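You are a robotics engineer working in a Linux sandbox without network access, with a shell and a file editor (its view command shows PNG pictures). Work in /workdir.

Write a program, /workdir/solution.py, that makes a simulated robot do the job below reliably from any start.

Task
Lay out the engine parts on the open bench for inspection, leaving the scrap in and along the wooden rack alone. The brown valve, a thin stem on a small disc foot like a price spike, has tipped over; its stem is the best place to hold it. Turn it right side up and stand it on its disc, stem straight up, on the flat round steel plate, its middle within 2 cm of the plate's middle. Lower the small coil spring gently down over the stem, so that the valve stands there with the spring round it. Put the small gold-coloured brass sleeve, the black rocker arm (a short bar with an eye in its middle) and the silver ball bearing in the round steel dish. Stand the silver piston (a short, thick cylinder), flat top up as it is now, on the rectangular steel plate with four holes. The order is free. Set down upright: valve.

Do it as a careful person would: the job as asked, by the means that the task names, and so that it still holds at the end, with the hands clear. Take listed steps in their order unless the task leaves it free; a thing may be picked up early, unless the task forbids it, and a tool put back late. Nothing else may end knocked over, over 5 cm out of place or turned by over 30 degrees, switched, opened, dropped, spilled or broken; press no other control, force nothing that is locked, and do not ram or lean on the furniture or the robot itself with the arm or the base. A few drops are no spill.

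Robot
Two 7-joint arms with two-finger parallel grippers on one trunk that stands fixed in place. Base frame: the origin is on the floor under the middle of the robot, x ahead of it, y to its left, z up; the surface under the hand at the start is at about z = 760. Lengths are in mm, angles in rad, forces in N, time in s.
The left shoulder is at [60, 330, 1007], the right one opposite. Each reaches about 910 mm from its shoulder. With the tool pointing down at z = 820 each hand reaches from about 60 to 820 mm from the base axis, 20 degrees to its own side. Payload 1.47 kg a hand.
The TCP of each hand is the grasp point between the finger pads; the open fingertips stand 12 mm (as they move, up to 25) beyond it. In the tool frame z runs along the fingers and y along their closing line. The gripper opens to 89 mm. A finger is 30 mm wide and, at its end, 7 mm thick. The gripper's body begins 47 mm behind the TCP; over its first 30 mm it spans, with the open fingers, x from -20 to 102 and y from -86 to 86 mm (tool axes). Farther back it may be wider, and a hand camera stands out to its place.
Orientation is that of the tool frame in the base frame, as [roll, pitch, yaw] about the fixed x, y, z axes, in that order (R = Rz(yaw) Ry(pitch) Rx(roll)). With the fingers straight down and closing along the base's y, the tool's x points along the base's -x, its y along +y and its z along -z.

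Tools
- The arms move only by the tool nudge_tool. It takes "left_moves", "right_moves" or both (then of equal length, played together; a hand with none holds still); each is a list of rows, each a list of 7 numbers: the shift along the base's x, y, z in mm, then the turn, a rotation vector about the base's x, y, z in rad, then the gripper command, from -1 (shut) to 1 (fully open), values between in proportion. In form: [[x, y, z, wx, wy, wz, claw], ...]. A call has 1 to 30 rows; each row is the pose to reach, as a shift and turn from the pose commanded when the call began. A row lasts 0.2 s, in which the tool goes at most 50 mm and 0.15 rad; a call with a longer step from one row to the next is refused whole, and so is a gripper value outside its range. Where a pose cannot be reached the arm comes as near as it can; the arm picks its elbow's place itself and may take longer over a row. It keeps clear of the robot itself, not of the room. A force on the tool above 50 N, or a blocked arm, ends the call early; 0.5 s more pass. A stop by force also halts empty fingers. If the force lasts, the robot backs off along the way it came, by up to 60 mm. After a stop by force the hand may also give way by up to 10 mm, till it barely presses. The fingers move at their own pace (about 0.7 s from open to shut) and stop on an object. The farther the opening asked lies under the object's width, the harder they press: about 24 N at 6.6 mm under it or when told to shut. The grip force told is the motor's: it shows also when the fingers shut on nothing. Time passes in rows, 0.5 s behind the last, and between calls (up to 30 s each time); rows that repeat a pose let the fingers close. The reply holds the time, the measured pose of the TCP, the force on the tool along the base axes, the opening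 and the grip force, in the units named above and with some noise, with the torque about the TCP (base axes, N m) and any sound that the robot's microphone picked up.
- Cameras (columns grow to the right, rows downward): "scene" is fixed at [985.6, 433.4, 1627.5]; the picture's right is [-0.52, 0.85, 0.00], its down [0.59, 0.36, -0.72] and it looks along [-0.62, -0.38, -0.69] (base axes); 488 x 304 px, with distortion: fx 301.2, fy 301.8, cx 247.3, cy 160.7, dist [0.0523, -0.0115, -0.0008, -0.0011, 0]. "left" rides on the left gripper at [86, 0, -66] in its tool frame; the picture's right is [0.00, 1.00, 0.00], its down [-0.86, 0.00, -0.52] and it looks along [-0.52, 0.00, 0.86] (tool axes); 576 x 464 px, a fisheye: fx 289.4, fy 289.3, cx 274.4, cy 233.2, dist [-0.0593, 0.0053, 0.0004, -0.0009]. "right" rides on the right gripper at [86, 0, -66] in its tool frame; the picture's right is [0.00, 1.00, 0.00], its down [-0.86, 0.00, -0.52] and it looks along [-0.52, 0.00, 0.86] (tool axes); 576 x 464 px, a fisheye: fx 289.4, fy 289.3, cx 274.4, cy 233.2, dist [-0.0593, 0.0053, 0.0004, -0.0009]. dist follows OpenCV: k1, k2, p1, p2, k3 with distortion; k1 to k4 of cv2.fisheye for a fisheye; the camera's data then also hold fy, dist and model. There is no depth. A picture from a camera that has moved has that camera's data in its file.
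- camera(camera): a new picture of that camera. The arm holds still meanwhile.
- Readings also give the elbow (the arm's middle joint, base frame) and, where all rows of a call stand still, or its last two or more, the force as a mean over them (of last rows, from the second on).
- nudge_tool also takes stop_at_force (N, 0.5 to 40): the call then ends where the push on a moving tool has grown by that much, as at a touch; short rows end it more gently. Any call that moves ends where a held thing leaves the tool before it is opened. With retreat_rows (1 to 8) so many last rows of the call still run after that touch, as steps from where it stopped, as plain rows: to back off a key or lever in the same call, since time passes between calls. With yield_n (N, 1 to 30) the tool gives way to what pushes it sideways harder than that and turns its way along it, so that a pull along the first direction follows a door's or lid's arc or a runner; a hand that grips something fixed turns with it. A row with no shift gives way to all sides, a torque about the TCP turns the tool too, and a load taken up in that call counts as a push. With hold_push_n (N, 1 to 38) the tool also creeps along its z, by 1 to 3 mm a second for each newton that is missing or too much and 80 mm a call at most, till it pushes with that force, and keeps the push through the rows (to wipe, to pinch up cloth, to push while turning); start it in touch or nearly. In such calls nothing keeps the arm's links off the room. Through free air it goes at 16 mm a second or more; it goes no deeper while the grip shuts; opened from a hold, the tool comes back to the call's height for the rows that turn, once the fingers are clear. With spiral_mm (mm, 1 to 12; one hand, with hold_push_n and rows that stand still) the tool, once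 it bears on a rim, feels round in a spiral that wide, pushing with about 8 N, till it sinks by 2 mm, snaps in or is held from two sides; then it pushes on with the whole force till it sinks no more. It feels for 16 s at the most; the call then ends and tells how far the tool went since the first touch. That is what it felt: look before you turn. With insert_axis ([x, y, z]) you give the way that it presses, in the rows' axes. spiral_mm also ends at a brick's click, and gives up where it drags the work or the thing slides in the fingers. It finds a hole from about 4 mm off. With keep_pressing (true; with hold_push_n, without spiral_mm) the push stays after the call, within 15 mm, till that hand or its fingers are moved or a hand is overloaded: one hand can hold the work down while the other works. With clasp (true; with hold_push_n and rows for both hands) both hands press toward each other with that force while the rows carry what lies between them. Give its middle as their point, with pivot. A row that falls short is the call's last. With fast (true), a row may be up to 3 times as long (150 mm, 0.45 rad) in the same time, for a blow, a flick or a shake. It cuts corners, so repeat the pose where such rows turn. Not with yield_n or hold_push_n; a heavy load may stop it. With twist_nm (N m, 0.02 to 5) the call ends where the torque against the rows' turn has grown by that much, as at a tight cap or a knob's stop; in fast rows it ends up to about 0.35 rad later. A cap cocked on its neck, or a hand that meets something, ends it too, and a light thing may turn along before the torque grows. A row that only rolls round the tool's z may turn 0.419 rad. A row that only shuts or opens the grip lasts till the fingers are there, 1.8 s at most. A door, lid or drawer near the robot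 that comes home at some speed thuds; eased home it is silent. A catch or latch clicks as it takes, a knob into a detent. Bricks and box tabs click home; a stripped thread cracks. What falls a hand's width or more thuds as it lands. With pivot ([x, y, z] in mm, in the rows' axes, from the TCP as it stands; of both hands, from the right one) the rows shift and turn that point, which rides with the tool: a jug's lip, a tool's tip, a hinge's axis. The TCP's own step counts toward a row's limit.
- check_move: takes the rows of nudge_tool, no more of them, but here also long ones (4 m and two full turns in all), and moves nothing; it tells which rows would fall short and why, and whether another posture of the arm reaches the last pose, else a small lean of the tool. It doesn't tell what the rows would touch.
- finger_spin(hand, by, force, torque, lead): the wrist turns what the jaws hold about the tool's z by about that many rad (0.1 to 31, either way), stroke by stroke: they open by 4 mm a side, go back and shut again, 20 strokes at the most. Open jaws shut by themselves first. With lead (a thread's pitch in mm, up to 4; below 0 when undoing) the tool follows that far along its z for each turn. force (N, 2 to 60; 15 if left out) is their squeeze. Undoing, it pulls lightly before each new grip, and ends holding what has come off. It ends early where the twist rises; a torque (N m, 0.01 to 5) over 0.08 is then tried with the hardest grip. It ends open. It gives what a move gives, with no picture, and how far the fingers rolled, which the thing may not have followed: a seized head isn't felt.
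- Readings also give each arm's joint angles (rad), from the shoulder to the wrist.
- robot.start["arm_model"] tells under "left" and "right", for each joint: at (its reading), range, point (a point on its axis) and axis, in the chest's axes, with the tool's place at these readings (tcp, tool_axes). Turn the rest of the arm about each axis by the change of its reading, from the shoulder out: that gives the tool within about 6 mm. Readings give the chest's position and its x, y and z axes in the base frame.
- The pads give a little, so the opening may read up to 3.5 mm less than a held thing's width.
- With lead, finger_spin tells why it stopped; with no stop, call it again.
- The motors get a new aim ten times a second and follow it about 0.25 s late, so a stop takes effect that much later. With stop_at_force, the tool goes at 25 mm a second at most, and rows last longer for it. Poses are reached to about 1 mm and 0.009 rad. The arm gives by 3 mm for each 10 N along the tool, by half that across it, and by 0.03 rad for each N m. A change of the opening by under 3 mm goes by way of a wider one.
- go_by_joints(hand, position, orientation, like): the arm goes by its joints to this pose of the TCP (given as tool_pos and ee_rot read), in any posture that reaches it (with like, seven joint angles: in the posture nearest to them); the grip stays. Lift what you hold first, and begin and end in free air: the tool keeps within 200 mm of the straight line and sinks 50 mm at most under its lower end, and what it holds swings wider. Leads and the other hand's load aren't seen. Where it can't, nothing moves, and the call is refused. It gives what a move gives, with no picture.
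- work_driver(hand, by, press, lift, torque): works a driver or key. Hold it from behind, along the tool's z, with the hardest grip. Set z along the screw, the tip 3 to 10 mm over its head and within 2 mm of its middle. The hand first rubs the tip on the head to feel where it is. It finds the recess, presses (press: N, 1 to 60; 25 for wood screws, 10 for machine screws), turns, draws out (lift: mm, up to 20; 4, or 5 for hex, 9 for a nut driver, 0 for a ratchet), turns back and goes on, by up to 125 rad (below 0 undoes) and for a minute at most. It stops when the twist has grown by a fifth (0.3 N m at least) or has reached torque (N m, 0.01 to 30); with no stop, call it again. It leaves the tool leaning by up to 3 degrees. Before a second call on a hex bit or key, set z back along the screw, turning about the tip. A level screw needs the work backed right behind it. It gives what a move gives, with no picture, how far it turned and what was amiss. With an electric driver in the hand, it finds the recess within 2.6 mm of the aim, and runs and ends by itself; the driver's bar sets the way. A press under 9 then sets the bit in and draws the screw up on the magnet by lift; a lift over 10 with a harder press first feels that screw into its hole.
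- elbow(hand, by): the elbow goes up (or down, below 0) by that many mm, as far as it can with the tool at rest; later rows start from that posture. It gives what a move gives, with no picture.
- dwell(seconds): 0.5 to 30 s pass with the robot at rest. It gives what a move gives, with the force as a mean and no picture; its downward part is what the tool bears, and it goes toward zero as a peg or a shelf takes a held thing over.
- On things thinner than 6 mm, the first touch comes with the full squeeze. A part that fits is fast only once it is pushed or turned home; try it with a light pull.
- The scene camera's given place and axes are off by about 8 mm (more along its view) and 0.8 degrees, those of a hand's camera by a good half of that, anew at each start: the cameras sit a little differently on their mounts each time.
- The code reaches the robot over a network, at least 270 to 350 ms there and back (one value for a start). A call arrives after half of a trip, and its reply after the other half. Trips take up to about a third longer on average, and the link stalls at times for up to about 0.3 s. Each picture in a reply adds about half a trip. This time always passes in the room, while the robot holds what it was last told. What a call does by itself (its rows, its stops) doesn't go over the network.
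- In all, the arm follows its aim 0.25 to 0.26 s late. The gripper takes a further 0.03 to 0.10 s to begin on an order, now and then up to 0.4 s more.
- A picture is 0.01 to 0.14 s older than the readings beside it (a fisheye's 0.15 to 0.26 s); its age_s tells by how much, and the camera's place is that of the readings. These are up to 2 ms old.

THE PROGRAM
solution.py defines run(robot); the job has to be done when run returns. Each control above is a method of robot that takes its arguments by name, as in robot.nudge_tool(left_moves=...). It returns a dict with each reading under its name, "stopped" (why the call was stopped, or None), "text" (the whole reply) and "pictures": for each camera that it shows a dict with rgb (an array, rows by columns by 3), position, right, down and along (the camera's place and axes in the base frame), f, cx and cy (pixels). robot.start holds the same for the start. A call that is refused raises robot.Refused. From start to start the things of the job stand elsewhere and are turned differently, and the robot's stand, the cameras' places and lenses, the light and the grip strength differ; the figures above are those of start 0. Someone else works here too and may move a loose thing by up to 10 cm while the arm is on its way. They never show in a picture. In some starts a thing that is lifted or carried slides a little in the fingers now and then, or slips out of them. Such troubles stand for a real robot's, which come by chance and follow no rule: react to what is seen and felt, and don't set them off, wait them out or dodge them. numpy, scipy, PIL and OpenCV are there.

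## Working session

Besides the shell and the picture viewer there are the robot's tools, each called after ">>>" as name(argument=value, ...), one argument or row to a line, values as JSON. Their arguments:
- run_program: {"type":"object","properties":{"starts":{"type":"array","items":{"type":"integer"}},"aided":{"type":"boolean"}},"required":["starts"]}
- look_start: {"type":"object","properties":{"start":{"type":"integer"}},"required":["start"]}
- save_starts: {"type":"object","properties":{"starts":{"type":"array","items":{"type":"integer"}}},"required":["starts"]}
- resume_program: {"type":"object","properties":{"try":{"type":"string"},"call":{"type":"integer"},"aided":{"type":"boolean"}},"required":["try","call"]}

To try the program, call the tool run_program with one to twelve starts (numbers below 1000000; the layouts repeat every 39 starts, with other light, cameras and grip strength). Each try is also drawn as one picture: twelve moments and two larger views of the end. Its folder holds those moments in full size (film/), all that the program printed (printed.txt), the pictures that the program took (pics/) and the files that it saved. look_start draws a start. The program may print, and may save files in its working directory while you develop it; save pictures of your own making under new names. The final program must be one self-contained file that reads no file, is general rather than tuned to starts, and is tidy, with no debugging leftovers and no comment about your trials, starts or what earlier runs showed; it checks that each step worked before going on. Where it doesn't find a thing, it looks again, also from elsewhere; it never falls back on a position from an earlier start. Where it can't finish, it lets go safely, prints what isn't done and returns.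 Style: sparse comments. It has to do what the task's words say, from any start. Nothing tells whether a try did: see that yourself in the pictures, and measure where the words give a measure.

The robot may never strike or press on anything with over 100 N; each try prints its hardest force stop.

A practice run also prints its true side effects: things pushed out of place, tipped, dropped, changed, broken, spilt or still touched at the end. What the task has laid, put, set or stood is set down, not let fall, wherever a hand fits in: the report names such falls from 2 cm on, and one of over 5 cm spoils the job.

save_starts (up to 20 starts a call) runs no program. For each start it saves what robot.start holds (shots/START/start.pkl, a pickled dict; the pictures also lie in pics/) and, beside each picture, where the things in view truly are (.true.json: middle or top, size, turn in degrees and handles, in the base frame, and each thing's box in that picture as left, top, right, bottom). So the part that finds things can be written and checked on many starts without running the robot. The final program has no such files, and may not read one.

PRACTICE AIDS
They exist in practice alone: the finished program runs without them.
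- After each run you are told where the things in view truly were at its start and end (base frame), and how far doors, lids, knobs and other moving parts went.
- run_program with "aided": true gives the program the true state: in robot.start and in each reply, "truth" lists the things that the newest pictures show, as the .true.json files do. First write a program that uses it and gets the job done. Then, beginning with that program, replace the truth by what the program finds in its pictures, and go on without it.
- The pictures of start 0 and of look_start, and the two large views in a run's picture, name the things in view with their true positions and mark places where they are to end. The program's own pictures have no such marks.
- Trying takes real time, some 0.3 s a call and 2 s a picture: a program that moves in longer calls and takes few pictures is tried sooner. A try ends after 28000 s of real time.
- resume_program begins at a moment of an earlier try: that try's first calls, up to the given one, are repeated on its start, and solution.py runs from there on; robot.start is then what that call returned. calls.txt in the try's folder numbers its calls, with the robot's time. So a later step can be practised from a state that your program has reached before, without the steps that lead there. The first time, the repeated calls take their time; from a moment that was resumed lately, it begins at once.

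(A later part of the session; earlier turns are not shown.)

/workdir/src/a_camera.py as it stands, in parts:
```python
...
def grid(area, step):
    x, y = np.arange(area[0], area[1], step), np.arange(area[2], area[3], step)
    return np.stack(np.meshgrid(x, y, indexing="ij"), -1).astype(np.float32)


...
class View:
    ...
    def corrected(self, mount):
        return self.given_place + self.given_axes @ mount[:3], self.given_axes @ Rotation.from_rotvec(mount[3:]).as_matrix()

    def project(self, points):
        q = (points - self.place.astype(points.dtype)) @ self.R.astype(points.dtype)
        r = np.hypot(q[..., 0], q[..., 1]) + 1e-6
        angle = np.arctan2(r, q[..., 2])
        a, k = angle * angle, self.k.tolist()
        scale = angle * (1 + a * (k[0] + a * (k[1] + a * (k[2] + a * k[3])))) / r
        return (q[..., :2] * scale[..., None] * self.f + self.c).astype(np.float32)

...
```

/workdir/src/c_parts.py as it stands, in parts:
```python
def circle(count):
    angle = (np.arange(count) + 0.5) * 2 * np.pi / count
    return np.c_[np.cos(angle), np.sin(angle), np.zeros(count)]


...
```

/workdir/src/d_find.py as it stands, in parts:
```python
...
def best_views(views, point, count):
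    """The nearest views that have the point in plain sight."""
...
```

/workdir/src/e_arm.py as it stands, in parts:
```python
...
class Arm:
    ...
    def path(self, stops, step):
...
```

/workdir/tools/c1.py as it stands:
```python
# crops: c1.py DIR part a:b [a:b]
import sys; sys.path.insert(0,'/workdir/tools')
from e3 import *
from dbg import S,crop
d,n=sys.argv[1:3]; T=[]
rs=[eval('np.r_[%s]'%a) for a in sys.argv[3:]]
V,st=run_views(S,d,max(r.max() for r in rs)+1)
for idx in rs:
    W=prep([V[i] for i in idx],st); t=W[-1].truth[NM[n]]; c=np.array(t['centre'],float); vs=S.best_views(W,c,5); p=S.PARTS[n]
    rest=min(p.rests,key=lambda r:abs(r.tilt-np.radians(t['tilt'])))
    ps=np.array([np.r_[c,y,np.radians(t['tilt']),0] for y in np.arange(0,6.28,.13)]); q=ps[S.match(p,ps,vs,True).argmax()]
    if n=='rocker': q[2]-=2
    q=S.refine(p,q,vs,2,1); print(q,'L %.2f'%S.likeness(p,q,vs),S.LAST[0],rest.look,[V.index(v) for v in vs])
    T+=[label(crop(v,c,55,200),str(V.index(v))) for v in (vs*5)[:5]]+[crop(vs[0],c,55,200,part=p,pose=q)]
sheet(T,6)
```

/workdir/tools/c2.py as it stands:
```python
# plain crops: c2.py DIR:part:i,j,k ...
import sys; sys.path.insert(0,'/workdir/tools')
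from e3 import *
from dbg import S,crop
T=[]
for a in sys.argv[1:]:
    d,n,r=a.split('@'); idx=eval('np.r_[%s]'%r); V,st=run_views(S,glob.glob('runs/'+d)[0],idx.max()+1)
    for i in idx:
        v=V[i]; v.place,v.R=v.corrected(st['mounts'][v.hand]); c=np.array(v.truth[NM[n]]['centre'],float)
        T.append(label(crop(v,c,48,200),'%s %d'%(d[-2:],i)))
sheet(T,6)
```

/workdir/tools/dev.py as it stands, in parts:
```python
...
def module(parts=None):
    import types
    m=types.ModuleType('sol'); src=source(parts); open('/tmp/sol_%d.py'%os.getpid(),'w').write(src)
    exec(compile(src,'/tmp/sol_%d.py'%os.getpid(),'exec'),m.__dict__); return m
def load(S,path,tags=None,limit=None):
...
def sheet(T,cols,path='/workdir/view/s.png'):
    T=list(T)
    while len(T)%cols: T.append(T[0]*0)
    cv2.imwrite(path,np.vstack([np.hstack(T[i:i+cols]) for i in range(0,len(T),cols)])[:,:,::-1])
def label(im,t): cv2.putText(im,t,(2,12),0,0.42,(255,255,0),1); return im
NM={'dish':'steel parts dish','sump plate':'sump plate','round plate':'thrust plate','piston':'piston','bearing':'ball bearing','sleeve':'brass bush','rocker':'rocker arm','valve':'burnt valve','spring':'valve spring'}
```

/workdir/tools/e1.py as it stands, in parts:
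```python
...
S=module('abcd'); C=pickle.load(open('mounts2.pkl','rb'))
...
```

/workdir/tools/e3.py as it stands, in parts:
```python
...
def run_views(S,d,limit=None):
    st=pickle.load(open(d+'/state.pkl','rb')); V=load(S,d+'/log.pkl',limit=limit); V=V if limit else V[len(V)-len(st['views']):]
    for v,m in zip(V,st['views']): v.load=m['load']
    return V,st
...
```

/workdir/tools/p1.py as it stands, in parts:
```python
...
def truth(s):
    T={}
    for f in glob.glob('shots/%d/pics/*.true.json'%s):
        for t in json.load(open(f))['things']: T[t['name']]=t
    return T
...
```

```bash
cd /workdir && grep -h "sighted FAIL" runs/00[6-9]*/notes.txt runs/01*/notes.txt | awk '{$1="";print}' | sort | cut -c1-120 | head -90; echo; grep -h " sighted [a-z]" runs/01[01]*/notes.txt | sed -E 's/.*sighted ([a-z ]+) L([-0-9.]+).*/\1:\2/' | python3 -c "
import sys,collections,numpy as np
D=collections.defaultdict(list)
for l in sys.stdin:
    a,b=l.strip().split(':'); D[a].append(float(b))
for k,v in D.items(): print(k,len(v),np.percentile(v,[0,5,25,50,100]))
"; cat tools/e3.py tools/dbg.py tools/dev.py
```

```text
 sighted FAIL bearing L-0.64 e[94.6 19.1 0. ] dt0 pic 22
 sighted FAIL bearing L-0.69 e[16.2 62.4 0. ] dt0 pic 52
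 sighted FAIL bearing L-0.76 e[ 72.2 -59.7 0. ] dt0 pic 82
 sighted FAIL bearing L0.19 e[ 0.6 -0.9 0. ] dt0 pic 216
 sighted FAIL piston L-0.08 e[-15.1 -0.5 4. ] dt-16 pic 20
 sighted FAIL piston L-0.15 e[-2.9 2.6 5. ] dt-16 pic 17
 sighted FAIL piston L0.14 e[-0.3 -0.5 -1. ] dt0 pic 58
 sighted FAIL piston L0.14 e[-0.4 -0.5 -1. ] dt0 pic 38
 sighted FAIL piston L0.15 e[-0.3 -0.8 -1. ] dt0 pic 48
 sighted FAIL piston L0.15 e[-0.4 -0.7 -1. ] dt0 pic 43
 sighted FAIL piston L0.17 e[-0.1 -0.7 -1. ] dt0 pic 63
 sighted FAIL piston L0.17 e[-0.4 -0.8 -1. ] dt0 pic 53
 sighted FAIL piston L0.18 e[-0.2 -0.7 -1. ] dt0 pic 68
 sighted FAIL piston L0.19 e[-0.5 -0.5 -1. ] dt0 pic 27
 sighted FAIL rocker L-0.74 e[-16.4 -53. -2. ] dt0 pic 32
 sighted FAIL rocker L-0.84 e[-8.1 48.7 19.5] dt75 pic 28
 sighted FAIL rocker L0.14 e[ 0.3 -3.6 -0.5] dt-81 pic 60
 sighted FAIL rocker L1.02 e[-16.7 -79.3 -2. ] dt0 pic 30
 sighted FAIL sleeve L-0.02 e[-0. 1. -0.2] dt0 pic 44
 sighted FAIL sleeve L-0.02 e[5.5 1.5 2. ] dt-16 pic 22
 sighted FAIL sleeve L-0.03 e[-0. 0.8 -0.2] dt0 pic 58
 sighted FAIL sleeve L-1.23 e[-54.6 -73.6 0. ] dt-180 pic 116
 sighted FAIL sleeve L0.00 e[ 0.9 1.2 -0.2] dt0 pic 82
 sighted FAIL sleeve L0.01 e[ 0.9 0.6 -0.2] dt0 pic 70
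 sighted FAIL sleeve L0.01 e[-1.1 -0.9 2. ] dt-15 pic 22
 sighted FAIL sleeve L0.03 e[ 0.9 1.1 -0.2] dt0 pic 88
 sighted FAIL sleeve L0.05 e[-1.1 -0.2 -0.2] dt0 pic 76
 sighted FAIL sleeve L0.08 e[-0.2 0.2 -0.2] dt0 pic 80
 sighted FAIL sleeve L0.10 e[-0.5 0.6 -0.2] dt0 pic 56
 sighted FAIL sleeve L0.10 e[-0.6 0.8 -0.2] dt0 pic 74
 sighted FAIL sleeve L0.11 e[-0.2 0.8 -0.2] dt0 pic 86
 sighted FAIL sleeve L0.11 e[-0.3 1. -0.2] dt0 pic 62
 sighted FAIL sleeve L0.12 e[ 0.7 0.8 -0.2] dt0 pic 82
 sighted FAIL sleeve L0.12 e[ 1. 0.7 -0.2] dt0 pic 100
 sighted FAIL sleeve L0.12 e[-0.3 1. -0.2] dt0 pic 92
 sighted FAIL sleeve L0.13 e[ 0.6 0.8 -0.2] dt0 pic 70
 sighted FAIL sleeve L0.13 e[ 0.7 0.7 -0.2] dt0 pic 52
 sighted FAIL sleeve L0.14 e[-0.7 0.9 -0.2] dt0 pic 68
 sighted FAIL sleeve L0.15 e[ 1. 1. -0.2] dt0 pic 94
 sighted FAIL sleeve L0.16 e[ 0.2 0.6 -0.2] dt0 pic 64
 sighted FAIL sleeve L0.17 e[ 0. 0.9 -0.2] dt0 pic 76
 sighted FAIL sleeve L0.17 e[0.1 0.4 0. ] dt0 pic 32
 sighted FAIL sleeve L0.86 e[7.1 7.4 2. ] dt-16 pic 20
 sighted FAIL spring L-0.45 e[-20.8 -83.4 0. ] dt0 pic 42
 sighted FAIL spring L-0.69 e[-93.5 1.8 0. ] dt0 pic 118
 sighted FAIL spring L-0.71 e[-47. -33.7 0. ] dt0 pic 42
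 sighted FAIL spring L-0.84 e[-85.4 44.8 0. ] dt0 pic 34
 sighted FAIL spring L0.05 e[ 3.6 -4.4 3. ] dt22 pic 62
 sighted FAIL spring L0.66 e[-3.2 -2.6 2.8] dt19 pic 79
 sighted FAIL valve L0.03 e[-0.3 0.5 0. ] dt0 pic 98
 sighted FAIL valve L0.03 e[-2.5 -7.2 -3.7] dt-5 pic 42
 sighted FAIL valve L0.08 e[-2.2 -7.1 -3.7] dt-5 pic 34
 sighted FAIL valve L0.15 e[ 3.2 -8.1 2. ] dt17 pic 128
 sighted FAIL valve L0.16 e[ 0.9 -1.3 0.2] dt1 pic 44

piston 60 [0.57  0.639 0.825 0.935 1.1  ]
sump plate 37 [0.57 0.58 0.79 1.06 1.1 ]
rocker 57 [0.22 0.5  0.87 0.93 1.09]
dish 102 [0.81 0.92 1.   1.07 1.1 ]
bearing 101 [0.2  0.32 0.67 0.9  1.09]
sleeve 78 [0.27   0.6385 0.76   0.85   1.05  ]
valve 79 [0.23  0.508 0.75  0.85  1.07 ]
round plate 32 [0.54   0.6915 0.8375 0.97   1.09  ]
spring 57 [0.42  0.594 0.83  0.91  1.08 ]
import sys; sys.path.insert(0,'/workdir/tools')
from dev import *
np.set_printoptions(precision=1,suppress=True,linewidth=200)
def run_views(S,d,limit=None):
    st=pickle.load(open(d+'/state.pkl','rb')); V=load(S,d+'/log.pkl',limit=limit); V=V if limit else V[len(V)-len(st['views']):]
    for v,m in zip(V,st['views']): v.load=m['load']
    return V,st
def prep(V,st):
    for v in V: v.prepare(st['mounts'][v.hand])
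    return V
def report(S,B,V):
    T=V[-1].truth; out=''
    for n in S.PARTS:
        t=T[NM[n]]; p=B.places.get(n)
        if p is None: out+=' | %s LOST'%n; continue
        vs=S.best_views(V,p[:3],5)
        out+=' | %s %.2f %s %.0f'%(n,S.likeness(B.model(n,p),p,vs),p[:3]-t['centre'],np.degrees(S.slant(p))-t['tilt'])
    return out
if __name__=='__main__':
    S=module('abcdef'); V,st=run_views(S,sys.argv[1]); idx=eval('np.r_[%s]'%sys.argv[2]); V=prep([V[i] for i in idx],st)
    B=S.Bench(); print(B.update(V,S.PARTS,.52).keys()); print(report(S,B,V))
import sys; sys.path.insert(0,'/workdir/tools')
from dev import *
np.set_printoptions(precision=2,suppress=True,linewidth=200)
src=source('abcdf').replace("    return float(min(edges, 1.1)","    LAST[:]=[np.r_[fits.sum()/weights.sum(),weakest,look]]\n    return float(min(edges, 1.1)")+"\nLAST=[]"
import types; S=types.ModuleType('s'); exec(src,S.__dict__)
def crop(v,c,half=45,n=150,part=None,pose=None):
    u=v.project(np.array(c,float)); s=half*v.f[0]/np.linalg.norm(v.place-c); k=n/2/s
    im=cv2.warpAffine(v.rgb,np.array([[k,0,n/2-u[0]*k],[0,k,n/2-u[1]*k]]),(n,n),flags=cv2.INTER_CUBIC)
    if part is not None:
        R=S.rotation(pose); pts,_,w,_=S.features(part,((v.place-pose[:3])@R)[None])
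        for q in (v.project(pts[0][w[0]>0]@R.T+pose[:3])-u)*k+n/2: cv2.circle(im,tuple(int(round(x)) for x in q),0,(0,255,0),1)
    return im
if __name__=='__main__':
    C=pickle.load(open('mounts2.pkl','rb')); T=[]
    for a in sys.argv[1:]:
        s,n=a.split(':'); f=[k for k in C if 'start%s/'%s in k][0]; V=load(S,f,lambda t:t=='survey')
        for v in V: v.prepare(C[f][v.hand])
        t=V[-1].truth[NM[n]]; c=np.array(t['centre'],float); vs=S.best_views(V,c,5); p=S.PARTS[n]; best=None
        for rest in p.rests:
            ps=np.array([np.r_[c,y,np.radians(t['tilt']) if abs(np.radians(t['tilt'])-rest.tilt)<.5 else rest.tilt,0] for y in np.arange(0,6.28,.13)])
            q=S.refine(p,ps[S.match(p,ps,vs,True).argmax()],vs,2,2); L=S.likeness(p,q,vs); print(a,q,'L %.2f'%L,S.LAST[0],rest.look)
            if abs(np.radians(t['tilt'])-rest.tilt)<.5: best=q
        T+=[label(crop(v,c),a) for v in (vs+vs+vs)[:5]]+[crop(vs[0],c,part=p,pose=best)]
    sheet(T,6)
import sys, pickle, glob, time, os
import numpy as np, cv2
def source(parts=None):
    fs=sorted(glob.glob('/workdir/src/[a-z]_*.py'))
    if parts: fs=[f for f in fs if os.path.basename(f)[0] in parts]
    return '\n\n'.join(open(f).read() for f in fs)
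def module(parts=None):
    import types
    m=types.ModuleType('sol'); src=source(parts); open('/tmp/sol_%d.py'%os.getpid(),'w').write(src)
    exec(compile(src,'/tmp/sol_%d.py'%os.getpid(),'exec'),m.__dict__); return m
def load(S,path,tags=None,limit=None):
    L=pickle.load(open(path,'rb')); V=[]; last=None; T={}
    pics=[f for f in sorted(glob.glob(os.path.dirname(path)+'/pics/*.png'),key=lambda f:int(os.path.basename(f).split('_')[0])) if not os.path.basename(f).startswith('000')]; k=-1
    for tag,r in L:
        if limit and len(V)>=limit: break
        if 'left_opening' in r: last=r
        for t in r.get('truth',[]): T[t['name']]=t
        for h,p in r.get('pictures',{}).items():
            if tag!='start': k+=1
            if h!='scene' and tag!='start' and (tags is None or tags(tag)):
                if 'rgb' not in p: assert h in pics[k].split('/')[-1]; p=dict(p,rgb=cv2.imread(pics[k])[:,:,::-1].copy())
                v=S.View(h,p,np.array(last[h+'_tool_pos'],float),S.Rotation.from_euler('xyz',last[h+'_ee_rot']).as_matrix(),last[h+'_opening'])
                v.tag=tag; v.truth=dict(T); v.seen={t['name'] for t in r.get('truth',[])}; v.rgb=np.asarray(p['rgb']); V.append(v)
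    return V
def sheet(T,cols,path='/workdir/view/s.png'):
    T=list(T)
    while len(T)%cols: T.append(T[0]*0)
    cv2.imwrite(path,np.vstack([np.hstack(T[i:i+cols]) for i in range(0,len(T),cols)])[:,:,::-1])
def label(im,t): cv2.putText(im,t,(2,12),0,0.42,(255,255,0),1); return im
NM={'dish':'steel parts dish','sump plate':'sump plate','round plate':'thrust plate','piston':'piston','bearing':'ball bearing','sleeve':'brass bush','rocker':'rocker arm','valve':'burnt valve','spring':'valve spring'}
```

```bash
cd /workdir && export OMP_NUM_THREADS=1 OPENBLAS_NUM_THREADS=1; grep -n -E "rocker" runs/012_start13/notes.txt | cut -c1-230 | head -40; grep -n -E "rocker" runs/012_start2/notes.txt | cut -c1-230 | head -20; python3 - <<'E'
import pickle
L=pickle.load(open('/workdir/runs/012_start13/log.pkl','rb'))
for tag,r in L[:1]+L[-30:]:
    for t in r.get('truth',[]):
        if t['name']=='rocker arm': print(t)
E
```

```text
1:  44.0 UPDATE 12 views: dish 0.92  | sump plate 0.87  | round plate 0.97  | bearing 0.87  | sleeve 0.92  | rocker 0.94  | spring 0.95  | valve 0.95  | piston 1.05  cpu 39
2:  44.0 MESS rocker rim
3:  82.6    sighted rocker L0.87 e[-0.7 -0.9 -2. ] dt0 pic 13
5:  91.6    sighted rocker L0.78 e[-0.  -1.8 -2. ] dt0 pic 14
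7: 118.7 UPDATE 4 views: dish 1.23  | sump plate 1.16  | round plate 1.23  | rocker 0.17 e[ 2.7  0.4 -2. ] dt-90 | piston 1.35  | rocker 0.29 e[2.6 0.4 1.3] dt-77 cpu 53
8: 160.9 UPDATE 12 views: dish 1.22  | sump plate 1.16  | round plate 1.27  | bearing 1.19  | sleeve 1.27  | rocker 0.17 e[ 2.7  0.4 -2. ] dt-90 | spring 1.25  | valve 1.24  | piston 1.35  | rocker 0.29 e[2.6 0.4 1.3] dt-77 cpu 73
9: 222.1 UPDATE 24 views: dish 1.26  | sump plate 1.22  | round plate 1.28  | bearing 1.26  | sleeve 1.23  | rocker 0.02 e[ 2.3  1.1 -2. ] dt-90 | spring 1.32  | valve 1.25  | piston 1.33  | rocker 0.12 e[ 2.3  0.7 -1.4] dt-75 cpu
10: 286.2 UPDATE 36 views: dish 1.26  | sump plate 1.27  | round plate 1.24  | bearing 1.27  | sleeve 1.30  | rocker 0.14 e[ 2.5  0.8 -2. ] dt-90 | spring 1.34  | valve 1.23  | piston 1.32  | rocker 0.16 e[ 2.4  0.9 -2. ] dt-90 cp
11: 286.2 MESSED rocker {'centre': [537.0, 403.0, 771.0], 'tilt': 90}
17: 358.8 UPDATE 4 views: dish 1.07  | sump plate 1.09  | round plate 1.21  | bearing 1.02  | sleeve 1.27  | rocker 0.00  | spring 1.28  | valve 0.14 e[216.8 172.4 -29.7] dt81 | piston 1.34  | rocker 0.00  | valve 0.14 e[216.8 172
19: 435.6 UPDATE 14 views: dish 1.26  | sump plate 1.25  | round plate 1.25  | bearing 1.19  | sleeve 1.24  | rocker 0.13 e[ 2.6  0.5 -2. ] dt-90 | spring 1.24  | valve 0.24 e[-1.7  1.3 -3.5] dt-4 | piston 1.36  | rocker 0.30 e[ 2
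20: 476.6 UPDATE 16 views: rocker 0.13 e[ 2.6  0.5 -2. ] dt-90 | valve 0.02 e[311.7 500.4 -29.7] dt81 | rocker 0.30 e[ 2.1  0.3 -0.1] dt-75 | valve 0.02 e[311.7 500.4 -29.7] dt81 cpu 248
21: 549.8 UPDATE 28 views: dish 1.29  | sump plate 1.28  | round plate 1.20  | bearing 1.27  | sleeve 1.23  | rocker 0.10 e[ 2.4  1.  -2. ] dt-90 | spring 1.32  | valve 0.15 e[-6.  8. -2.] dt-17 | piston 1.34  | rocker 0.21 e[ 2.2
22: 589.8 UPDATE 30 views: rocker 0.10 e[ 2.4  1.  -2. ] dt-90 | valve 0.00  | rocker 0.21 e[ 2.2  0.7 -0.2] dt-76 | valve 0.15 e[  3.8  21.1 -18.4] dt103 cpu 354
23: 661.6 UPDATE 42 views: dish 1.35  | sump plate 1.27  | round plate 1.17  | bearing 1.27  | sleeve 1.29  | rocker 0.16 e[ 2.5  0.7 -2. ] dt-90 | spring 1.30  | valve 0.00  | piston 1.34  | rocker 0.22 e[ 2.2  0.7 -0.6] dt-77 | 
24: 701.8 UPDATE 44 views: rocker 0.16 e[ 2.5  0.7 -2. ] dt-90 | valve 0.00  | rocker 0.22 e[ 2.2  0.7 -0.6] dt-77 | valve 0.07 e[ -1.5   8.4 -14.3] dt95 cpu 461
31: 776.5 UPDATE 4 views: dish 1.25  | sump plate 1.22  | round plate 1.26  | sleeve 1.04  | rocker 0.29 e[ 2.3  0.6 -2. ] dt-90 | spring 1.13  | valve 0.52 e[-1.4  1.2 -3.3] dt-4 | piston 1.35  | rocker 0.35 e[ 2.3  0.6 -2. ] dt-
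67: 951.4 UPDATE 4 views: dish 1.20  | sump plate 0.94  | round plate 1.22  | bearing 1.17  | sleeve 0.93  | rocker 0.33 e[ 2.4  0.8 -2. ] dt-90 | spring 1.11  | valve 1.28 e[-0.9  0.3 -2.8] dt-1 | piston 1.25  | rocker 0.40 e[ 2.
87:1053.4 UPDATE 4 views: sump plate 0.87  | round plate 1.15  | bearing 0.76 e[ 0.1 -0.2  0. ] dt0 | sleeve 0.61 e[ 0.2 -1.5  0. ] dt-180 | rocker 0.03 e[  47.4 -398.4   -2. ] dt-90 | spring 1.32  | valve 0.80  | piston 1.17  | s
88:1087.8 UPDATE 8 views: sleeve 0.60 e[-0.5 -0.8  0. ] dt-180 | rocker 0.27 e[ 2.5 -0.5 -2. ] dt-90 | sleeve 0.63 e[-0.5 -0.9  0. ] dt-180 | rocker 0.31 e[ 2.7 -0.2 -3.3] dt-78 cpu 547
99:1174.5 UPDATE 7 views: dish 1.16  | sump plate 0.98  | round plate 1.10  | bearing 1.08  | sleeve 1.03  | rocker 0.08 e[ 2.9  0.1 -2. ] dt-90 | spring 0.89  | valve 0.75 e[-1.2  0.5  0. ] dt0 | piston 1.29  | rocker 0.19 e[2.6 
100:1219.9 UPDATE 12 views: dish 1.14  | sump plate 0.99  | round plate 1.06  | bearing 0.89  | sleeve 0.95  | rocker 0.08 e[ 2.9  0.1 -2. ] dt-90 | spring 0.88  | valve 0.75 e[-1.2  0.5  0. ] dt0 | piston 1.17  | rocker 0.19 e[2.
101:1296.1 UPDATE 24 views: dish 1.22  | sump plate 1.11  | round plate 1.13  | bearing 1.10  | sleeve 1.04  | rocker 0.00  | spring 1.23  | valve 0.75 e[-1.2  0.5  0. ] dt0 | piston 1.09  | rocker 0.05 e[ 2.4  0.4 -0.3] dt-73 cpu
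102:1369.8 UPDATE 36 views: dish 1.22  | sump plate 1.15  | round plate 1.13  | bearing 1.19  | sleeve 1.06  | rocker 0.09 e[ 2.4 -0.  -2. ] dt-90 | spring 1.22  | valve 0.75 e[-1.2  0.5  0. ] dt0 | piston 1.10  | rocker 0.11 e[ 2
1:  40.3 UPDATE 12 views: dish 1.02  | sump plate 1.05  | round plate 1.05  | bearing 0.83  | sleeve 1.04  | rocker 1.09  | spring 0.98  | valve 1.04  | piston 1.07  cpu 45
23: 166.0 MESS rocker rim
24: 186.4    sighted rocker L0.97 e[-0.8 -0.3 -2. ] dt0 pic 25
26: 195.1    sighted rocker L0.94 e[-2.5  0.2 -2. ] dt0 pic 26
28: 231.2 UPDATE 4 views: dish 1.34  | sump plate 1.36  | round plate 1.34  | sleeve 0.77 e[-0.1 -1.1 -0.2] dt0 | rocker 0.37 e[ 2.1 -3.5 -2. ] dt-90 | valve 1.20 e[-0.3 -1.  -0.7] dt0 | piston 1.36  | rocker 0.38 e[ 2.1 -3.7 -2. 
29: 250.3 UPDATE 6 views: rocker 0.36 e[ 1.9 -3.4 -2. ] dt-90 | rocker 0.36 e[ 1.7 -3.6 -2. ] dt-90 cpu 93
30: 289.1 UPDATE 14 views: dish 1.35  | sump plate 1.39  | round plate 1.34  | bearing 1.14  | sleeve 1.08 e[-0.2 -0.1 -0.2] dt0 | rocker 0.36 e[ 1.9 -3.4 -2. ] dt-90 | spring 1.30  | valve 1.22 e[-0.1 -0.2 -0.7] dt0 | piston 1.38
31: 320.9 UPDATE 16 views: rocker 0.34 e[ 2.  -3.2 -2. ] dt-90 | rocker 0.54 e[ 2.9 -3.8 -0.2] dt0 cpu 135
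32: 320.9 MESSED rocker {'centre': [280.0, 247.0, 771.0], 'tilt': 90}
44: 369.6 MOVE rocker left -> dish cost 75 [286. 246. 790.] 0.71 0.20 [347. 147. 793.] 0.70 0.20 cpu 138
45: 382.7    sighted rocker L0.56 e[ 2.7 -4.5 -0.2] dt0 pic 47
47: 389.3   TROUBLE in pick the fingers met something on their way down to the rocker
48: 407.1 UPDATE 4 views: dish 1.37  | sump plate 1.11  | round plate 1.34  | sleeve 0.76 e[-0.2 -0.8 -0.2] dt0 | rocker 0.94 e[ 3.  -3.4 -0.2] dt0 | valve 1.19 e[-0.2 -0.8 -0.7] dt0 | piston 1.26  cpu 144
49: 407.1 MOVE rocker left -> dish cost 74 [286. 246. 790.] 0.71 0.20 [349. 148. 793.] 0.79 0.20 cpu 147
50: 421.0    sighted rocker L0.62 e[ 2.5 -4.4 -0.2] dt0 pic 52
52: 427.6   TROUBLE in pick the fingers met something on their way down to the rocker
53: 443.8 UPDATE 4 views: dish 1.36  | sump plate 1.11  | round plate 1.34  | sleeve 0.75 e[-0.3 -0.9 -0.2] dt0 | rocker 1.01 e[ 2.8 -3.8 -0.2] dt0 | valve 1.19 e[-0.  -0.9 -0.7] dt0 | piston 1.26  cpu 156
54: 443.8 MOVE rocker left -> dish cost 73 [286. 246. 790.] 0.71 0.20 [343. 141. 793.] 0.44 0.20 cpu 160
55: 462.4    sighted rocker L0.63 e[ 2.8 -4.4 -0.2] dt0 pic 57
57: 471.0    sighted rocker L0.29 e[ 2.6 -4.3 -0.2] dt0 pic 58
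{'name': 'rocker arm', 'centre': [394.0, 465.0, 771.0], 'size': [60.0, 22.0, 22.0], 'yaw': 120.0, 'tilt': 0, 'foot_top_z': [760.0, 782.0]}
{'name': 'rocker arm', 'centre': [537.0, 403.0, 771.0], 'size': [60.0, 22.0, 22.0], 'yaw': 94.0, 'tilt': 90, 'foot_top_z': [755.0, 787.0]}
{'name': 'rocker arm', 'centre': [537.0, 403.0, 771.0], 'size': [60.0, 22.0, 22.0], 'yaw': 94.0, 'tilt': 90, 'foot_top_z': [755.0, 787.0]}
{'name': 'rocker arm', 'centre': [537.0, 403.0, 771.0], 'size': [60.0, 22.0, 22.0], 'yaw': 94.0, 'tilt': 90, 'foot_top_z': [755.0, 787.0]}
{'name': 'rocker arm', 'centre': [537.0, 403.0, 771.0], 'size': [60.0, 22.0, 22.0], 'yaw': 94.0, 'tilt': 90, 'foot_top_z': [755.0, 787.0]}
{'name': 'rocker arm', 'centre': [537.0, 403.0, 771.0], 'size': [60.0, 22.0, 22.0], 'yaw': 94.0, 'tilt': 90, 'foot_top_z': [755.0, 787.0]}
{'name': 'rocker arm', 'centre': [537.0, 403.0, 771.0], 'size': [60.0, 22.0, 22.0], 'yaw': 94.0, 'tilt': 90, 'foot_top_z': [755.0, 787.0]}
{'name': 'rocker arm', 'centre': [537.0, 403.0, 771.0], 'size': [60.0, 22.0, 22.0], 'yaw': 94.0, 'tilt': 90, 'foot_top_z': [755.0, 787.0]}
{'name': 'rocker arm', 'centre': [537.0, 403.0, 771.0], 'size': [60.0, 22.0, 22.0], 'yaw': 94.0, 'tilt': 90, 'foot_top_z': [755.0, 787.0]}
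{'name': 'rocker arm', 'centre': [537.0, 403.0, 771.0], 'size': [60.0, 22.0, 22.0], 'yaw': 94.0, 'tilt': 90, 'foot_top_z': [755.0, 787.0]}
{'name': 'rocker arm', 'centre': [537.0, 403.0, 771.0], 'size': [60.0, 22.0, 22.0], 'yaw': 94.0, 'tilt': 90, 'foot_top_z': [755.0, 787.0]}
{'name': 'rocker arm', 'centre': [537.0, 403.0, 771.0], 'size': [60.0, 22.0, 22.0], 'yaw': 94.0, 'tilt': 90, 'foot_top_z': [755.0, 787.0]}
{'name': 'rocker arm', 'centre': [537.0, 403.0, 771.0], 'size': [60.0, 22.0, 22.0], 'yaw': 94.0, 'tilt': 90, 'foot_top_z': [755.0, 787.0]}
{'name': 'rocker arm', 'centre': [537.0, 403.0, 771.0], 'size': [60.0, 22.0, 22.0], 'yaw': 94.0, 'tilt': 90, 'foot_top_z': [755.0, 787.0]}
{'name': 'rocker arm', 'centre': [537.0, 403.0, 771.0], 'size': [60.0, 22.0, 22.0], 'yaw': 94.0, 'tilt': 90, 'foot_top_z': [755.0, 787.0]}
{'name': 'rocker arm', 'centre': [537.0, 403.0, 771.0], 'size': [60.0, 22.0, 22.0], 'yaw': 94.0, 'tilt': 90, 'foot_top_z': [755.0, 787.0]}
{'name': 'rocker arm', 'centre': [537.0, 403.0, 771.0], 'size': [60.0, 22.0, 22.0], 'yaw': 94.0, 'tilt': 90, 'foot_top_z': [755.0, 787.0]}
{'name': 'rocker arm', 'centre': [537.0, 403.0, 771.0], 'size': [60.0, 22.0, 22.0], 'yaw': 94.0, 'tilt': 90, 'foot_top_z': [755.0, 787.0]}
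{'name': 'rocker arm', 'centre': [537.0, 403.0, 771.0], 'size': [60.0, 22.0, 22.0], 'yaw': 94.0, 'tilt': 90, 'foot_top_z': [755.0, 787.0]}
{'name': 'rocker arm', 'centre': [537.0, 403.0, 771.0], 'size': [60.0, 22.0, 22.0], 'yaw': 94.0, 'tilt': 90, 'foot_top_z': [755.0, 787.0]}
{'name': 'rocker arm', 'centre': [537.0, 403.0, 771.0], 'size': [60.0, 22.0, 22.0], 'yaw': 94.0, 'tilt': 90, 'foot_top_z': [755.0, 787.0]}
{'name': 'rocker arm', 'centre': [537.0, 403.0, 771.0], 'size': [60.0, 22.0, 22.0], 'yaw': 94.0, 'tilt': 90, 'foot_top_z': [755.0, 787.0]}
{'name': 'rocker arm', 'centre': [537.0, 403.0, 771.0], 'size': [60.0, 22.0, 22.0], 'yaw': 94.0, 'tilt': 90, 'foot_top_z': [755.0, 787.0]}
{'name': 'rocker arm', 'centre': [537.0, 403.0, 771.0], 'size': [60.0, 22.0, 22.0], 'yaw': 94.0, 'tilt': 90, 'foot_top_z': [755.0, 787.0]}
{'name': 'rocker arm', 'centre': [537.0, 403.0, 771.0], 'size': [60.0, 22.0, 22.0], 'yaw': 94.0, 'tilt': 90, 'foot_top_z': [755.0, 787.0]}
{'name': 'rocker arm', 'centre': [537.0, 403.0, 771.0], 'size': [60.0, 22.0, 22.0], 'yaw': 94.0, 'tilt': 90, 'foot_top_z': [755.0, 787.0]}
{'name': 'rocker arm', 'centre': [537.0, 403.0, 771.0], 'size': [60.0, 22.0, 22.0], 'yaw': 94.0, 'tilt': 90, 'foot_top_z': [755.0, 787.0]}
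{'name': 'rocker arm', 'centre': [537.0, 403.0, 771.0], 'size': [60.0, 22.0, 22.0], 'yaw': 94.0, 'tilt': 90, 'foot_top_z': [755.0, 787.0]}
{'name': 'rocker arm', 'centre': [537.0, 403.0, 771.0], 'size': [60.0, 22.0, 22.0], 'yaw': 94.0, 'tilt': 90, 'foot_top_z': [755.0, 787.0]}
{'name': 'rocker arm', 'centre': [537.0, 403.0, 771.0], 'size': [60.0, 22.0, 22.0], 'yaw': 94.0, 'tilt': 90, 'foot_top_z': [755.0, 787.0]}
{'name': 'rocker arm', 'centre': [537.0, 403.0, 771.0], 'size': [60.0, 22.0, 22.0], 'yaw': 94.0, 'tilt': 90, 'foot_top_z': [755.0, 787.0]}
```

```bash
cd /workdir && export OMP_NUM_THREADS=1 OPENBLAS_NUM_THREADS=1; cat > tools/r1.py <<'E'
# rectified crops in the truth's yaw: r1.py DIR@part@idx@z ...
import sys; sys.path.insert(0,'/workdir/tools')
from e3 import *
from dbg import S
T=[]
for a in sys.argv[1:]:
    d,n,r,z,cnt=a.split('@'); idx=eval('np.r_[%s]'%r); V,st=run_views(S,glob.glob('runs/'+d)[0],idx.max()+1)
    W=[V[i] for i in idx]
    for v in W: v.place,v.R=v.corrected(st['mounts'][v.hand])
    t=W[-1].truth[NM[n]]; c=np.array(t['centre'],float); y=np.radians(t['yaw'] or 0); R=np.array([[np.cos(y),np.sin(y)],[-np.sin(y),np.cos(y)]])
    g=S.grid((-40,40,-28,28),0.2).transpose(1,0,2)[::-1]; cells=(g@R+c[:2]).astype(np.float32)
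    for v in S.best_views(W,c,int(cnt)):
        im=cv2.remap(v.rgb,v.project(np.dstack([cells,np.full(cells.shape[:2],760+float(z),np.float32)])),None,cv2.INTER_CUBIC)
        im=np.clip((im/255.)**0.7*270,0,255).astype(np.uint8)
        for gx in range(-30,31,10):
            for gy in range(-20,21,10): cv2.circle(im,(int((gx+40)*5),int((28-gy)*5)),1,(0,255,0),-1)
        e=v.place-c; T.append(label(im,'%s %d eye %s'%(d[-2:],V.index(v),np.round(np.r_[R@e[:2],e[2]]))))
sheet(T,3)
E
python3 tools/r1.py 012_start2@rocker@40:58@11@6 012_start13@rocker@16:80@11@3 012_start2@rocker@0:26@12@3
```

```text
(no output)
```

View /workdir/view/s.png

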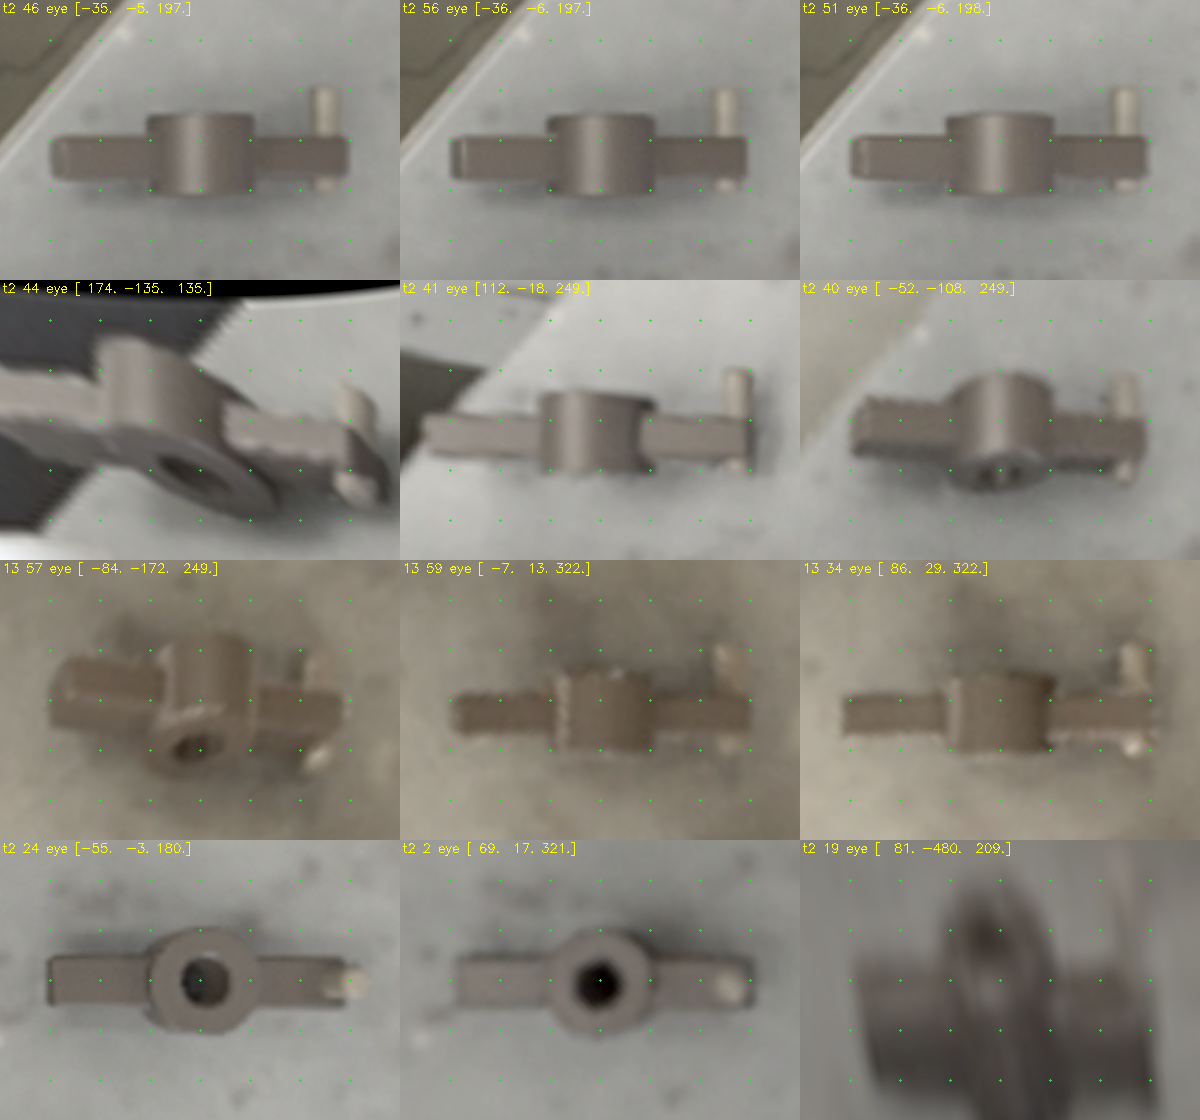

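```bash
cd /workdir && export OMP_NUM_THREADS=1 OPENBLAS_NUM_THREADS=1; sed -n 44,62p runs/012_start2/notes.txt | cut -c1-200; python3 tools/c2.py 012_start2@rocker@44:48,50:53,56:59
```

```text
 369.6 MOVE rocker left -> dish cost 75 [286. 246. 790.] 0.71 0.20 [347. 147. 793.] 0.70 0.20 cpu 138
 382.7    sighted rocker L0.56 e[ 2.7 -4.5 -0.2] dt0 pic 47
 389.3    lower 10.1 xy [ 0.  -0.1] F [0.0, 0.3, 1.5]
 389.3   TROUBLE in pick the fingers met something on their way down to the rocker
 407.1 UPDATE 4 views: dish 1.37  | sump plate 1.11  | round plate 1.34  | sleeve 0.76 e[-0.2 -0.8 -0.2] dt0 | rocker 0.94 e[ 3.  -3.4 -0.2] dt0 | valve 1.19 e[-0.2 -0.8 -0.7] dt0 | piston 1.26  cpu 1
 407.1 MOVE rocker left -> dish cost 74 [286. 246. 790.] 0.71 0.20 [349. 148. 793.] 0.79 0.20 cpu 147
 421.0    sighted rocker L0.62 e[ 2.5 -4.4 -0.2] dt0 pic 52
 427.6    lower 9.7 xy [0.9 0.4] F [-0.4, 0.1, 0.0]
 427.6   TROUBLE in pick the fingers met something on their way down to the rocker
 443.8 UPDATE 4 views: dish 1.36  | sump plate 1.11  | round plate 1.34  | sleeve 0.75 e[-0.3 -0.9 -0.2] dt0 | rocker 1.01 e[ 2.8 -3.8 -0.2] dt0 | valve 1.19 e[-0.  -0.9 -0.7] dt0 | piston 1.26  cpu 1
 443.8 MOVE rocker left -> dish cost 73 [286. 246. 790.] 0.71 0.20 [343. 141. 793.] 0.44 0.20 cpu 160
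 462.4    sighted rocker L0.63 e[ 2.8 -4.4 -0.2] dt0 pic 57
 471.0    lower 0.1 xy [-0.1  0.1] F [-0.2, -0.7, -0.3]
 471.0    sighted rocker L0.29 e[ 2.6 -4.3 -0.2] dt0 pic 58
 473.2    opening 15.8
 477.3    sighted dish L1.05 e[-0.2  0.3  0. ] dt0 pic 59
 479.6    held e[26.3  8.9 -0.7] dt-81 lean -0.05 [ -0.   -0.  -19.5]
 484.7    lower 0.4 xy [ 0.4 -0.1] F [-0.4, -1.2, 0.8]
 488.7    sighted FAIL rocker L0.14 e[ 0.3 -3.6 -0.5] dt-81 pic 60
```

View /workdir/view/s.png

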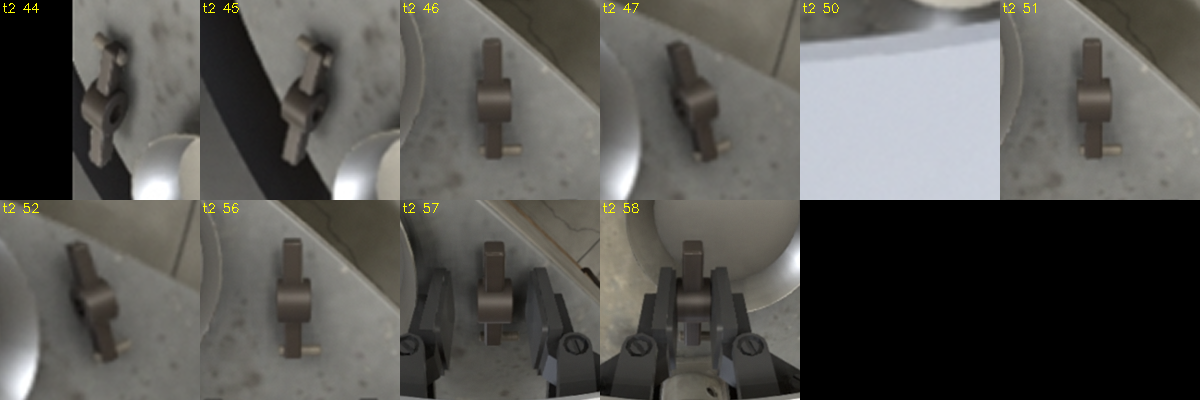

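```bash
cd /workdir && export OMP_NUM_THREADS=1 OPENBLAS_NUM_THREADS=1; python3 - <<'E'
import sys; sys.path.insert(0,'/workdir/tools')
from e3 import *
S=module('abcdef')
V,st=run_views(S,'runs/012_start2',59)
for i in (46,47,51,56,57):
    print(i,V[i].tool,{n:V[i].truth[NM[n]]['centre'] for n in ('dish','piston','rocker','sleeve','spring','valve')})
sheet([V[i].rgb for i in (46,57)],2)
L=pickle.load(open('runs/012_start2/log.pkl','rb'))
for tag,r in L:
    if 383<r.get('t',0)<392: print(r['t'],r['stopped'],r['left_tool_pos'],r['left_wrist_force'],r['left_ft_torque'],r['left_joint angles'],r['left_elbow'])
E
```

```text
46 [308.4 265.1 877.2] {'dish': [329.0, 163.0, 773.0], 'piston': [487.0, 208.0, 790.0], 'rocker': [280.0, 247.0, 771.0], 'sleeve': [463.0, -59.0, 771.0], 'spring': [579.0, -304.0, 778.0], 'valve': [395.0, -55.0, 768.0]}
47 [ 379.7  130.1 1000.1] {'dish': [329.0, 162.0, 773.0], 'piston': [487.0, 208.0, 790.0], 'rocker': [280.0, 247.0, 771.0], 'sleeve': [463.0, -59.0, 771.0], 'spring': [579.0, -304.0, 778.0], 'valve': [395.0, -55.0, 768.0]}
51 [308.8 264.8 877.9] {'dish': [329.0, 162.0, 773.0], 'piston': [487.0, 208.0, 790.0], 'rocker': [280.0, 247.0, 771.0], 'sleeve': [463.0, -59.0, 771.0], 'spring': [579.0, -304.0, 778.0], 'valve': [395.0, -55.0, 768.0]}
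56 [308.2 264.4 877.4] {'dish': [330.0, 162.0, 773.0], 'piston': [487.0, 208.0, 790.0], 'rocker': [280.0, 247.0, 771.0], 'sleeve': [463.0, -59.0, 771.0], 'spring': [579.0, -304.0, 778.0], 'valve': [395.0, -55.0, 768.0]}
57 [285.6 245.2 789.8] {'dish': [330.0, 161.0, 773.0], 'piston': [487.0, 208.0, 790.0], 'rocker': [280.0, 247.0, 771.0], 'sleeve': [463.0, -59.0, 771.0], 'spring': [579.0, -304.0, 778.0], 'valve': [395.0, -55.0, 768.0]}
389.3 stopped in row 25 (left hand): the force on the tool changed by as much as was asked; the commanded pose now lies on the row's line, as far along as the tool got [285.6, 244.9, 799.8] [0.0, 0.3, 1.5] [0.01, 0.01, 0.03] [0.199, -0.368, 0.061, 2.939, 0.295, 0.703, -2.412] [4.5, 339.9, 1297.3]
390.6 None [285.9, 244.8, 800.0] [-0.4, 0.6, 0.6] [-0.01, 0.02, 0.05] [0.199, -0.368, 0.061, 2.939, 0.295, 0.703, -2.41] [4.5, 339.9, 1297.3]
```

View /workdir/view/s.png

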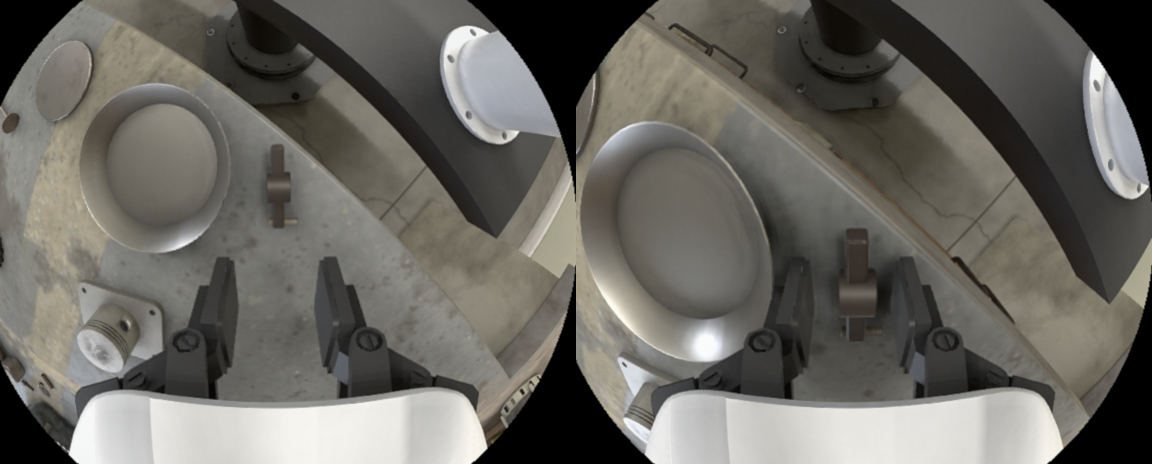

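```bash
cd /workdir && export OMP_NUM_THREADS=1 OPENBLAS_NUM_THREADS=1; cp -r src /tmp/src_012; grep -n -E "piston" runs/012_start1/notes.txt | sed -E 's/(dish|sump plate|round plate|bearing|sleeve|rocker|spring|valve) [0-9.]+ [^|]*\|//g' | cut -c1-200 | head -30;  grep -n -E "piston" runs/012_start21/notes.txt | sed -E 's/(dish|sump plate|round plate|bearing|sleeve|rocker|spring|valve) [0-9.]+ [^|]*\|//g'| cut -c1-200 | head -14; grep -l "MESS piston" runs/012*/notes.txt; python3 tools/c1.py runs/012_start1 piston 16:20 26:32 44:50
```

```text
1:  41.2 UPDATE 12 views:         piston 1.06  cpu 41
2:  41.2 MESS piston invert
3:  41.2 MOVE piston right -> None cost 19 [441. -53. 796.] -2.09 -0.15 [643. -43. 797.] -3.93 1.15 cpu 48
4:  78.3    sighted piston L0.98 e[-0.3 -1.   0.5] dt0 pic 13
6:  86.7    sighted piston L1.03 e[ 0.5 -0.1  0.5] dt0 pic 14
10: 108.1    sighted piston L0.47 e[-2.9  2.6  5. ] dt-16 pic 16
11: 108.1 MOVE piston right -> None cost 54 [654. -46. 805.] -3.91 -0.15 [672. -67. 788.] -4.19 1.15 cpu 51
12: 116.8    sighted FAIL piston L-0.15 e[-2.9  2.6  5. ] dt-16 pic 17
13: 116.8   TROUBLE in pick the piston is not where it was
14: 137.4 UPDATE 4 views:      piston 0.29 e[-234.5  -94.    -3.5] dt-90 | piston 0.42 e[0.1 0.5 0. ] dt0 cpu 85
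15: 176.9 UPDATE 6 views: piston 0.57 e[0.  0.1 0. ] dt0 | piston 0.67 e[0.  0.1 0. ] dt0 cpu 118
16: 176.9 MESSED piston {'centre': [655.0, -47.0, 786.0], 'tilt': 90}
25: 250.0 UPDATE 4 views:        piston 0.83 e[0.2 0.3 0. ] dt0 | bearing 0.70 e[-1.3  0.4  0. ] dt0 cpu 148
39: 328.4 MOVE piston right -> None cost 48 [652. -44. 799.] -0.77 -0.30 [ 574. -247.  787.] -1.57 1.27 cpu 175
40: 357.0    sighted piston L0.68 e[ 2.7 -0.1  0. ] dt0 pic 36
42: 365.4    sighted piston L0.57 e[ 3.1 -0.4  0. ] dt0 pic 37
45: 379.4   TROUBLE in lower the piston slipped out of the fingers
46: 399.4 UPDATE 4 views:    piston 1.05  cpu 185
47: 399.4 MOVE piston right -> sump plate cost 16 [ 578. -244.  795.] -2.36 0.35 [679. 131. 803.] -2.88 0.35 cpu 186
48: 414.7    sighted piston L0.92 e[-0.4 -0.5  0.5] dt0 pic 43
50: 423.1    sighted piston L0.93 e[-0.6 -0.6  0.5] dt0 pic 44
53: 429.9   TROUBLE in carry the piston slipped out of the fingers
54: 451.6 UPDATE 4 views:        piston 0.77 e[-1.3 -0.1  0.5] dt-180 cpu 202
55: 451.6 MOVE piston right -> sump plate cost 16 [ 471. -282.  795.] -2.36 0.35 [679. 131. 803.] -2.88 0.35 cpu 203
56: 475.0    sighted piston L0.76 e[-0.5  0.   0.5] dt-180 pic 49
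58: 483.6    sighted piston L0.88 e[-0.1  0.1  0.5] dt-180 pic 50
63: 505.1    sighted piston L0.61 e[-1.7  1.7  0.6] dt-180 pic 52
109: 711.0 UPDATE 4 views:         piston 1.01  cpu 241
127: 810.5 UPDATE 4 views:         piston 1.07 e[2.5 1.1 0.5] dt-180 cpu 258
138: 887.2 UPDATE 5 views:         piston 0.97  cpu 281
1:  41.8 UPDATE 12 views:         piston 0.91  cpu 37
12: 104.9 MESS piston invert
13: 104.9 MOVE piston left -> None cost 11 [446.  -8. 796.] 2.36 -0.15 [470.  12. 797.] 1.57 1.15 cpu 49
14: 118.6    sighted piston L0.95 e[-0.5 -1.3  0.5] dt0 pic 17
16: 127.0    sighted piston L0.98 e[-0.9 -1.4  0.5] dt0 pic 18
20: 146.3    sighted FAIL piston L-0.08 e[-15.1  -0.5   4. ] dt-16 pic 20
21: 167.4 UPDATE 4 views:       piston 0.43 e[-1.  -2.8 -1. ] dt0 | piston 0.49 e[-0.3 -0.8 -1. ] dt0 cpu 78
22: 200.2 UPDATE 6 views: piston 0.78 e[-0.5 -0.5 -1. ] dt0 cpu 89
23: 200.2 MOVE piston left -> None cost 132 [484.  -1. 800.] 1.57 0.00 [444.  26. 800.] 1.31 0.00 cpu 105
24: 237.3    sighted FAIL piston L0.19 e[-0.5 -0.5 -1. ] dt0 pic 27
25: 237.3   TROUBLE in pick the piston is not where it was
26: 256.6 UPDATE 4 views:       piston 0.84 e[-0.3 -0.6 -1. ] dt0 cpu 116
27: 256.6 MESSED piston {'centre': [485.0, 0.0, 787.0], 'tilt': 90}
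33: 314.9 UPDATE 4 views:       piston 0.93 e[-0.4 -0.5 -1. ] dt0 cpu 131
runs/012_start1/notes.txt
runs/012_start21/notes.txt
runs/012_start8/notes.txt
[654.21 -46.18 786.57   2.37   1.57   0.  ] L 0.68 [ 0.32  0.21  0.21  0.    0.37  0.01 -0.    0.  ] (0.32, 0.44, -0.1, 0.04, 0.03) [16, 18, 17, 19]
[654.76 -46.94 786.53   2.36   1.57   0.  ] L 0.61 [ 0.33  0.14  0.29  0.    0.47 -0.09 -0.03  0.  ] (0.32, 0.44, -0.1, 0.04, 0.03) [27, 31, 30, 26, 28]
[ 476.07 -278.55  783.8     6.11    3.14    0.  ] L 0.91 [0.55 0.44 0.22 0.   0.42 0.16 0.05 0.04] (0.5, 0.48, 0.25, 0.08, 0.04) [49, 48, 46, 47]
```

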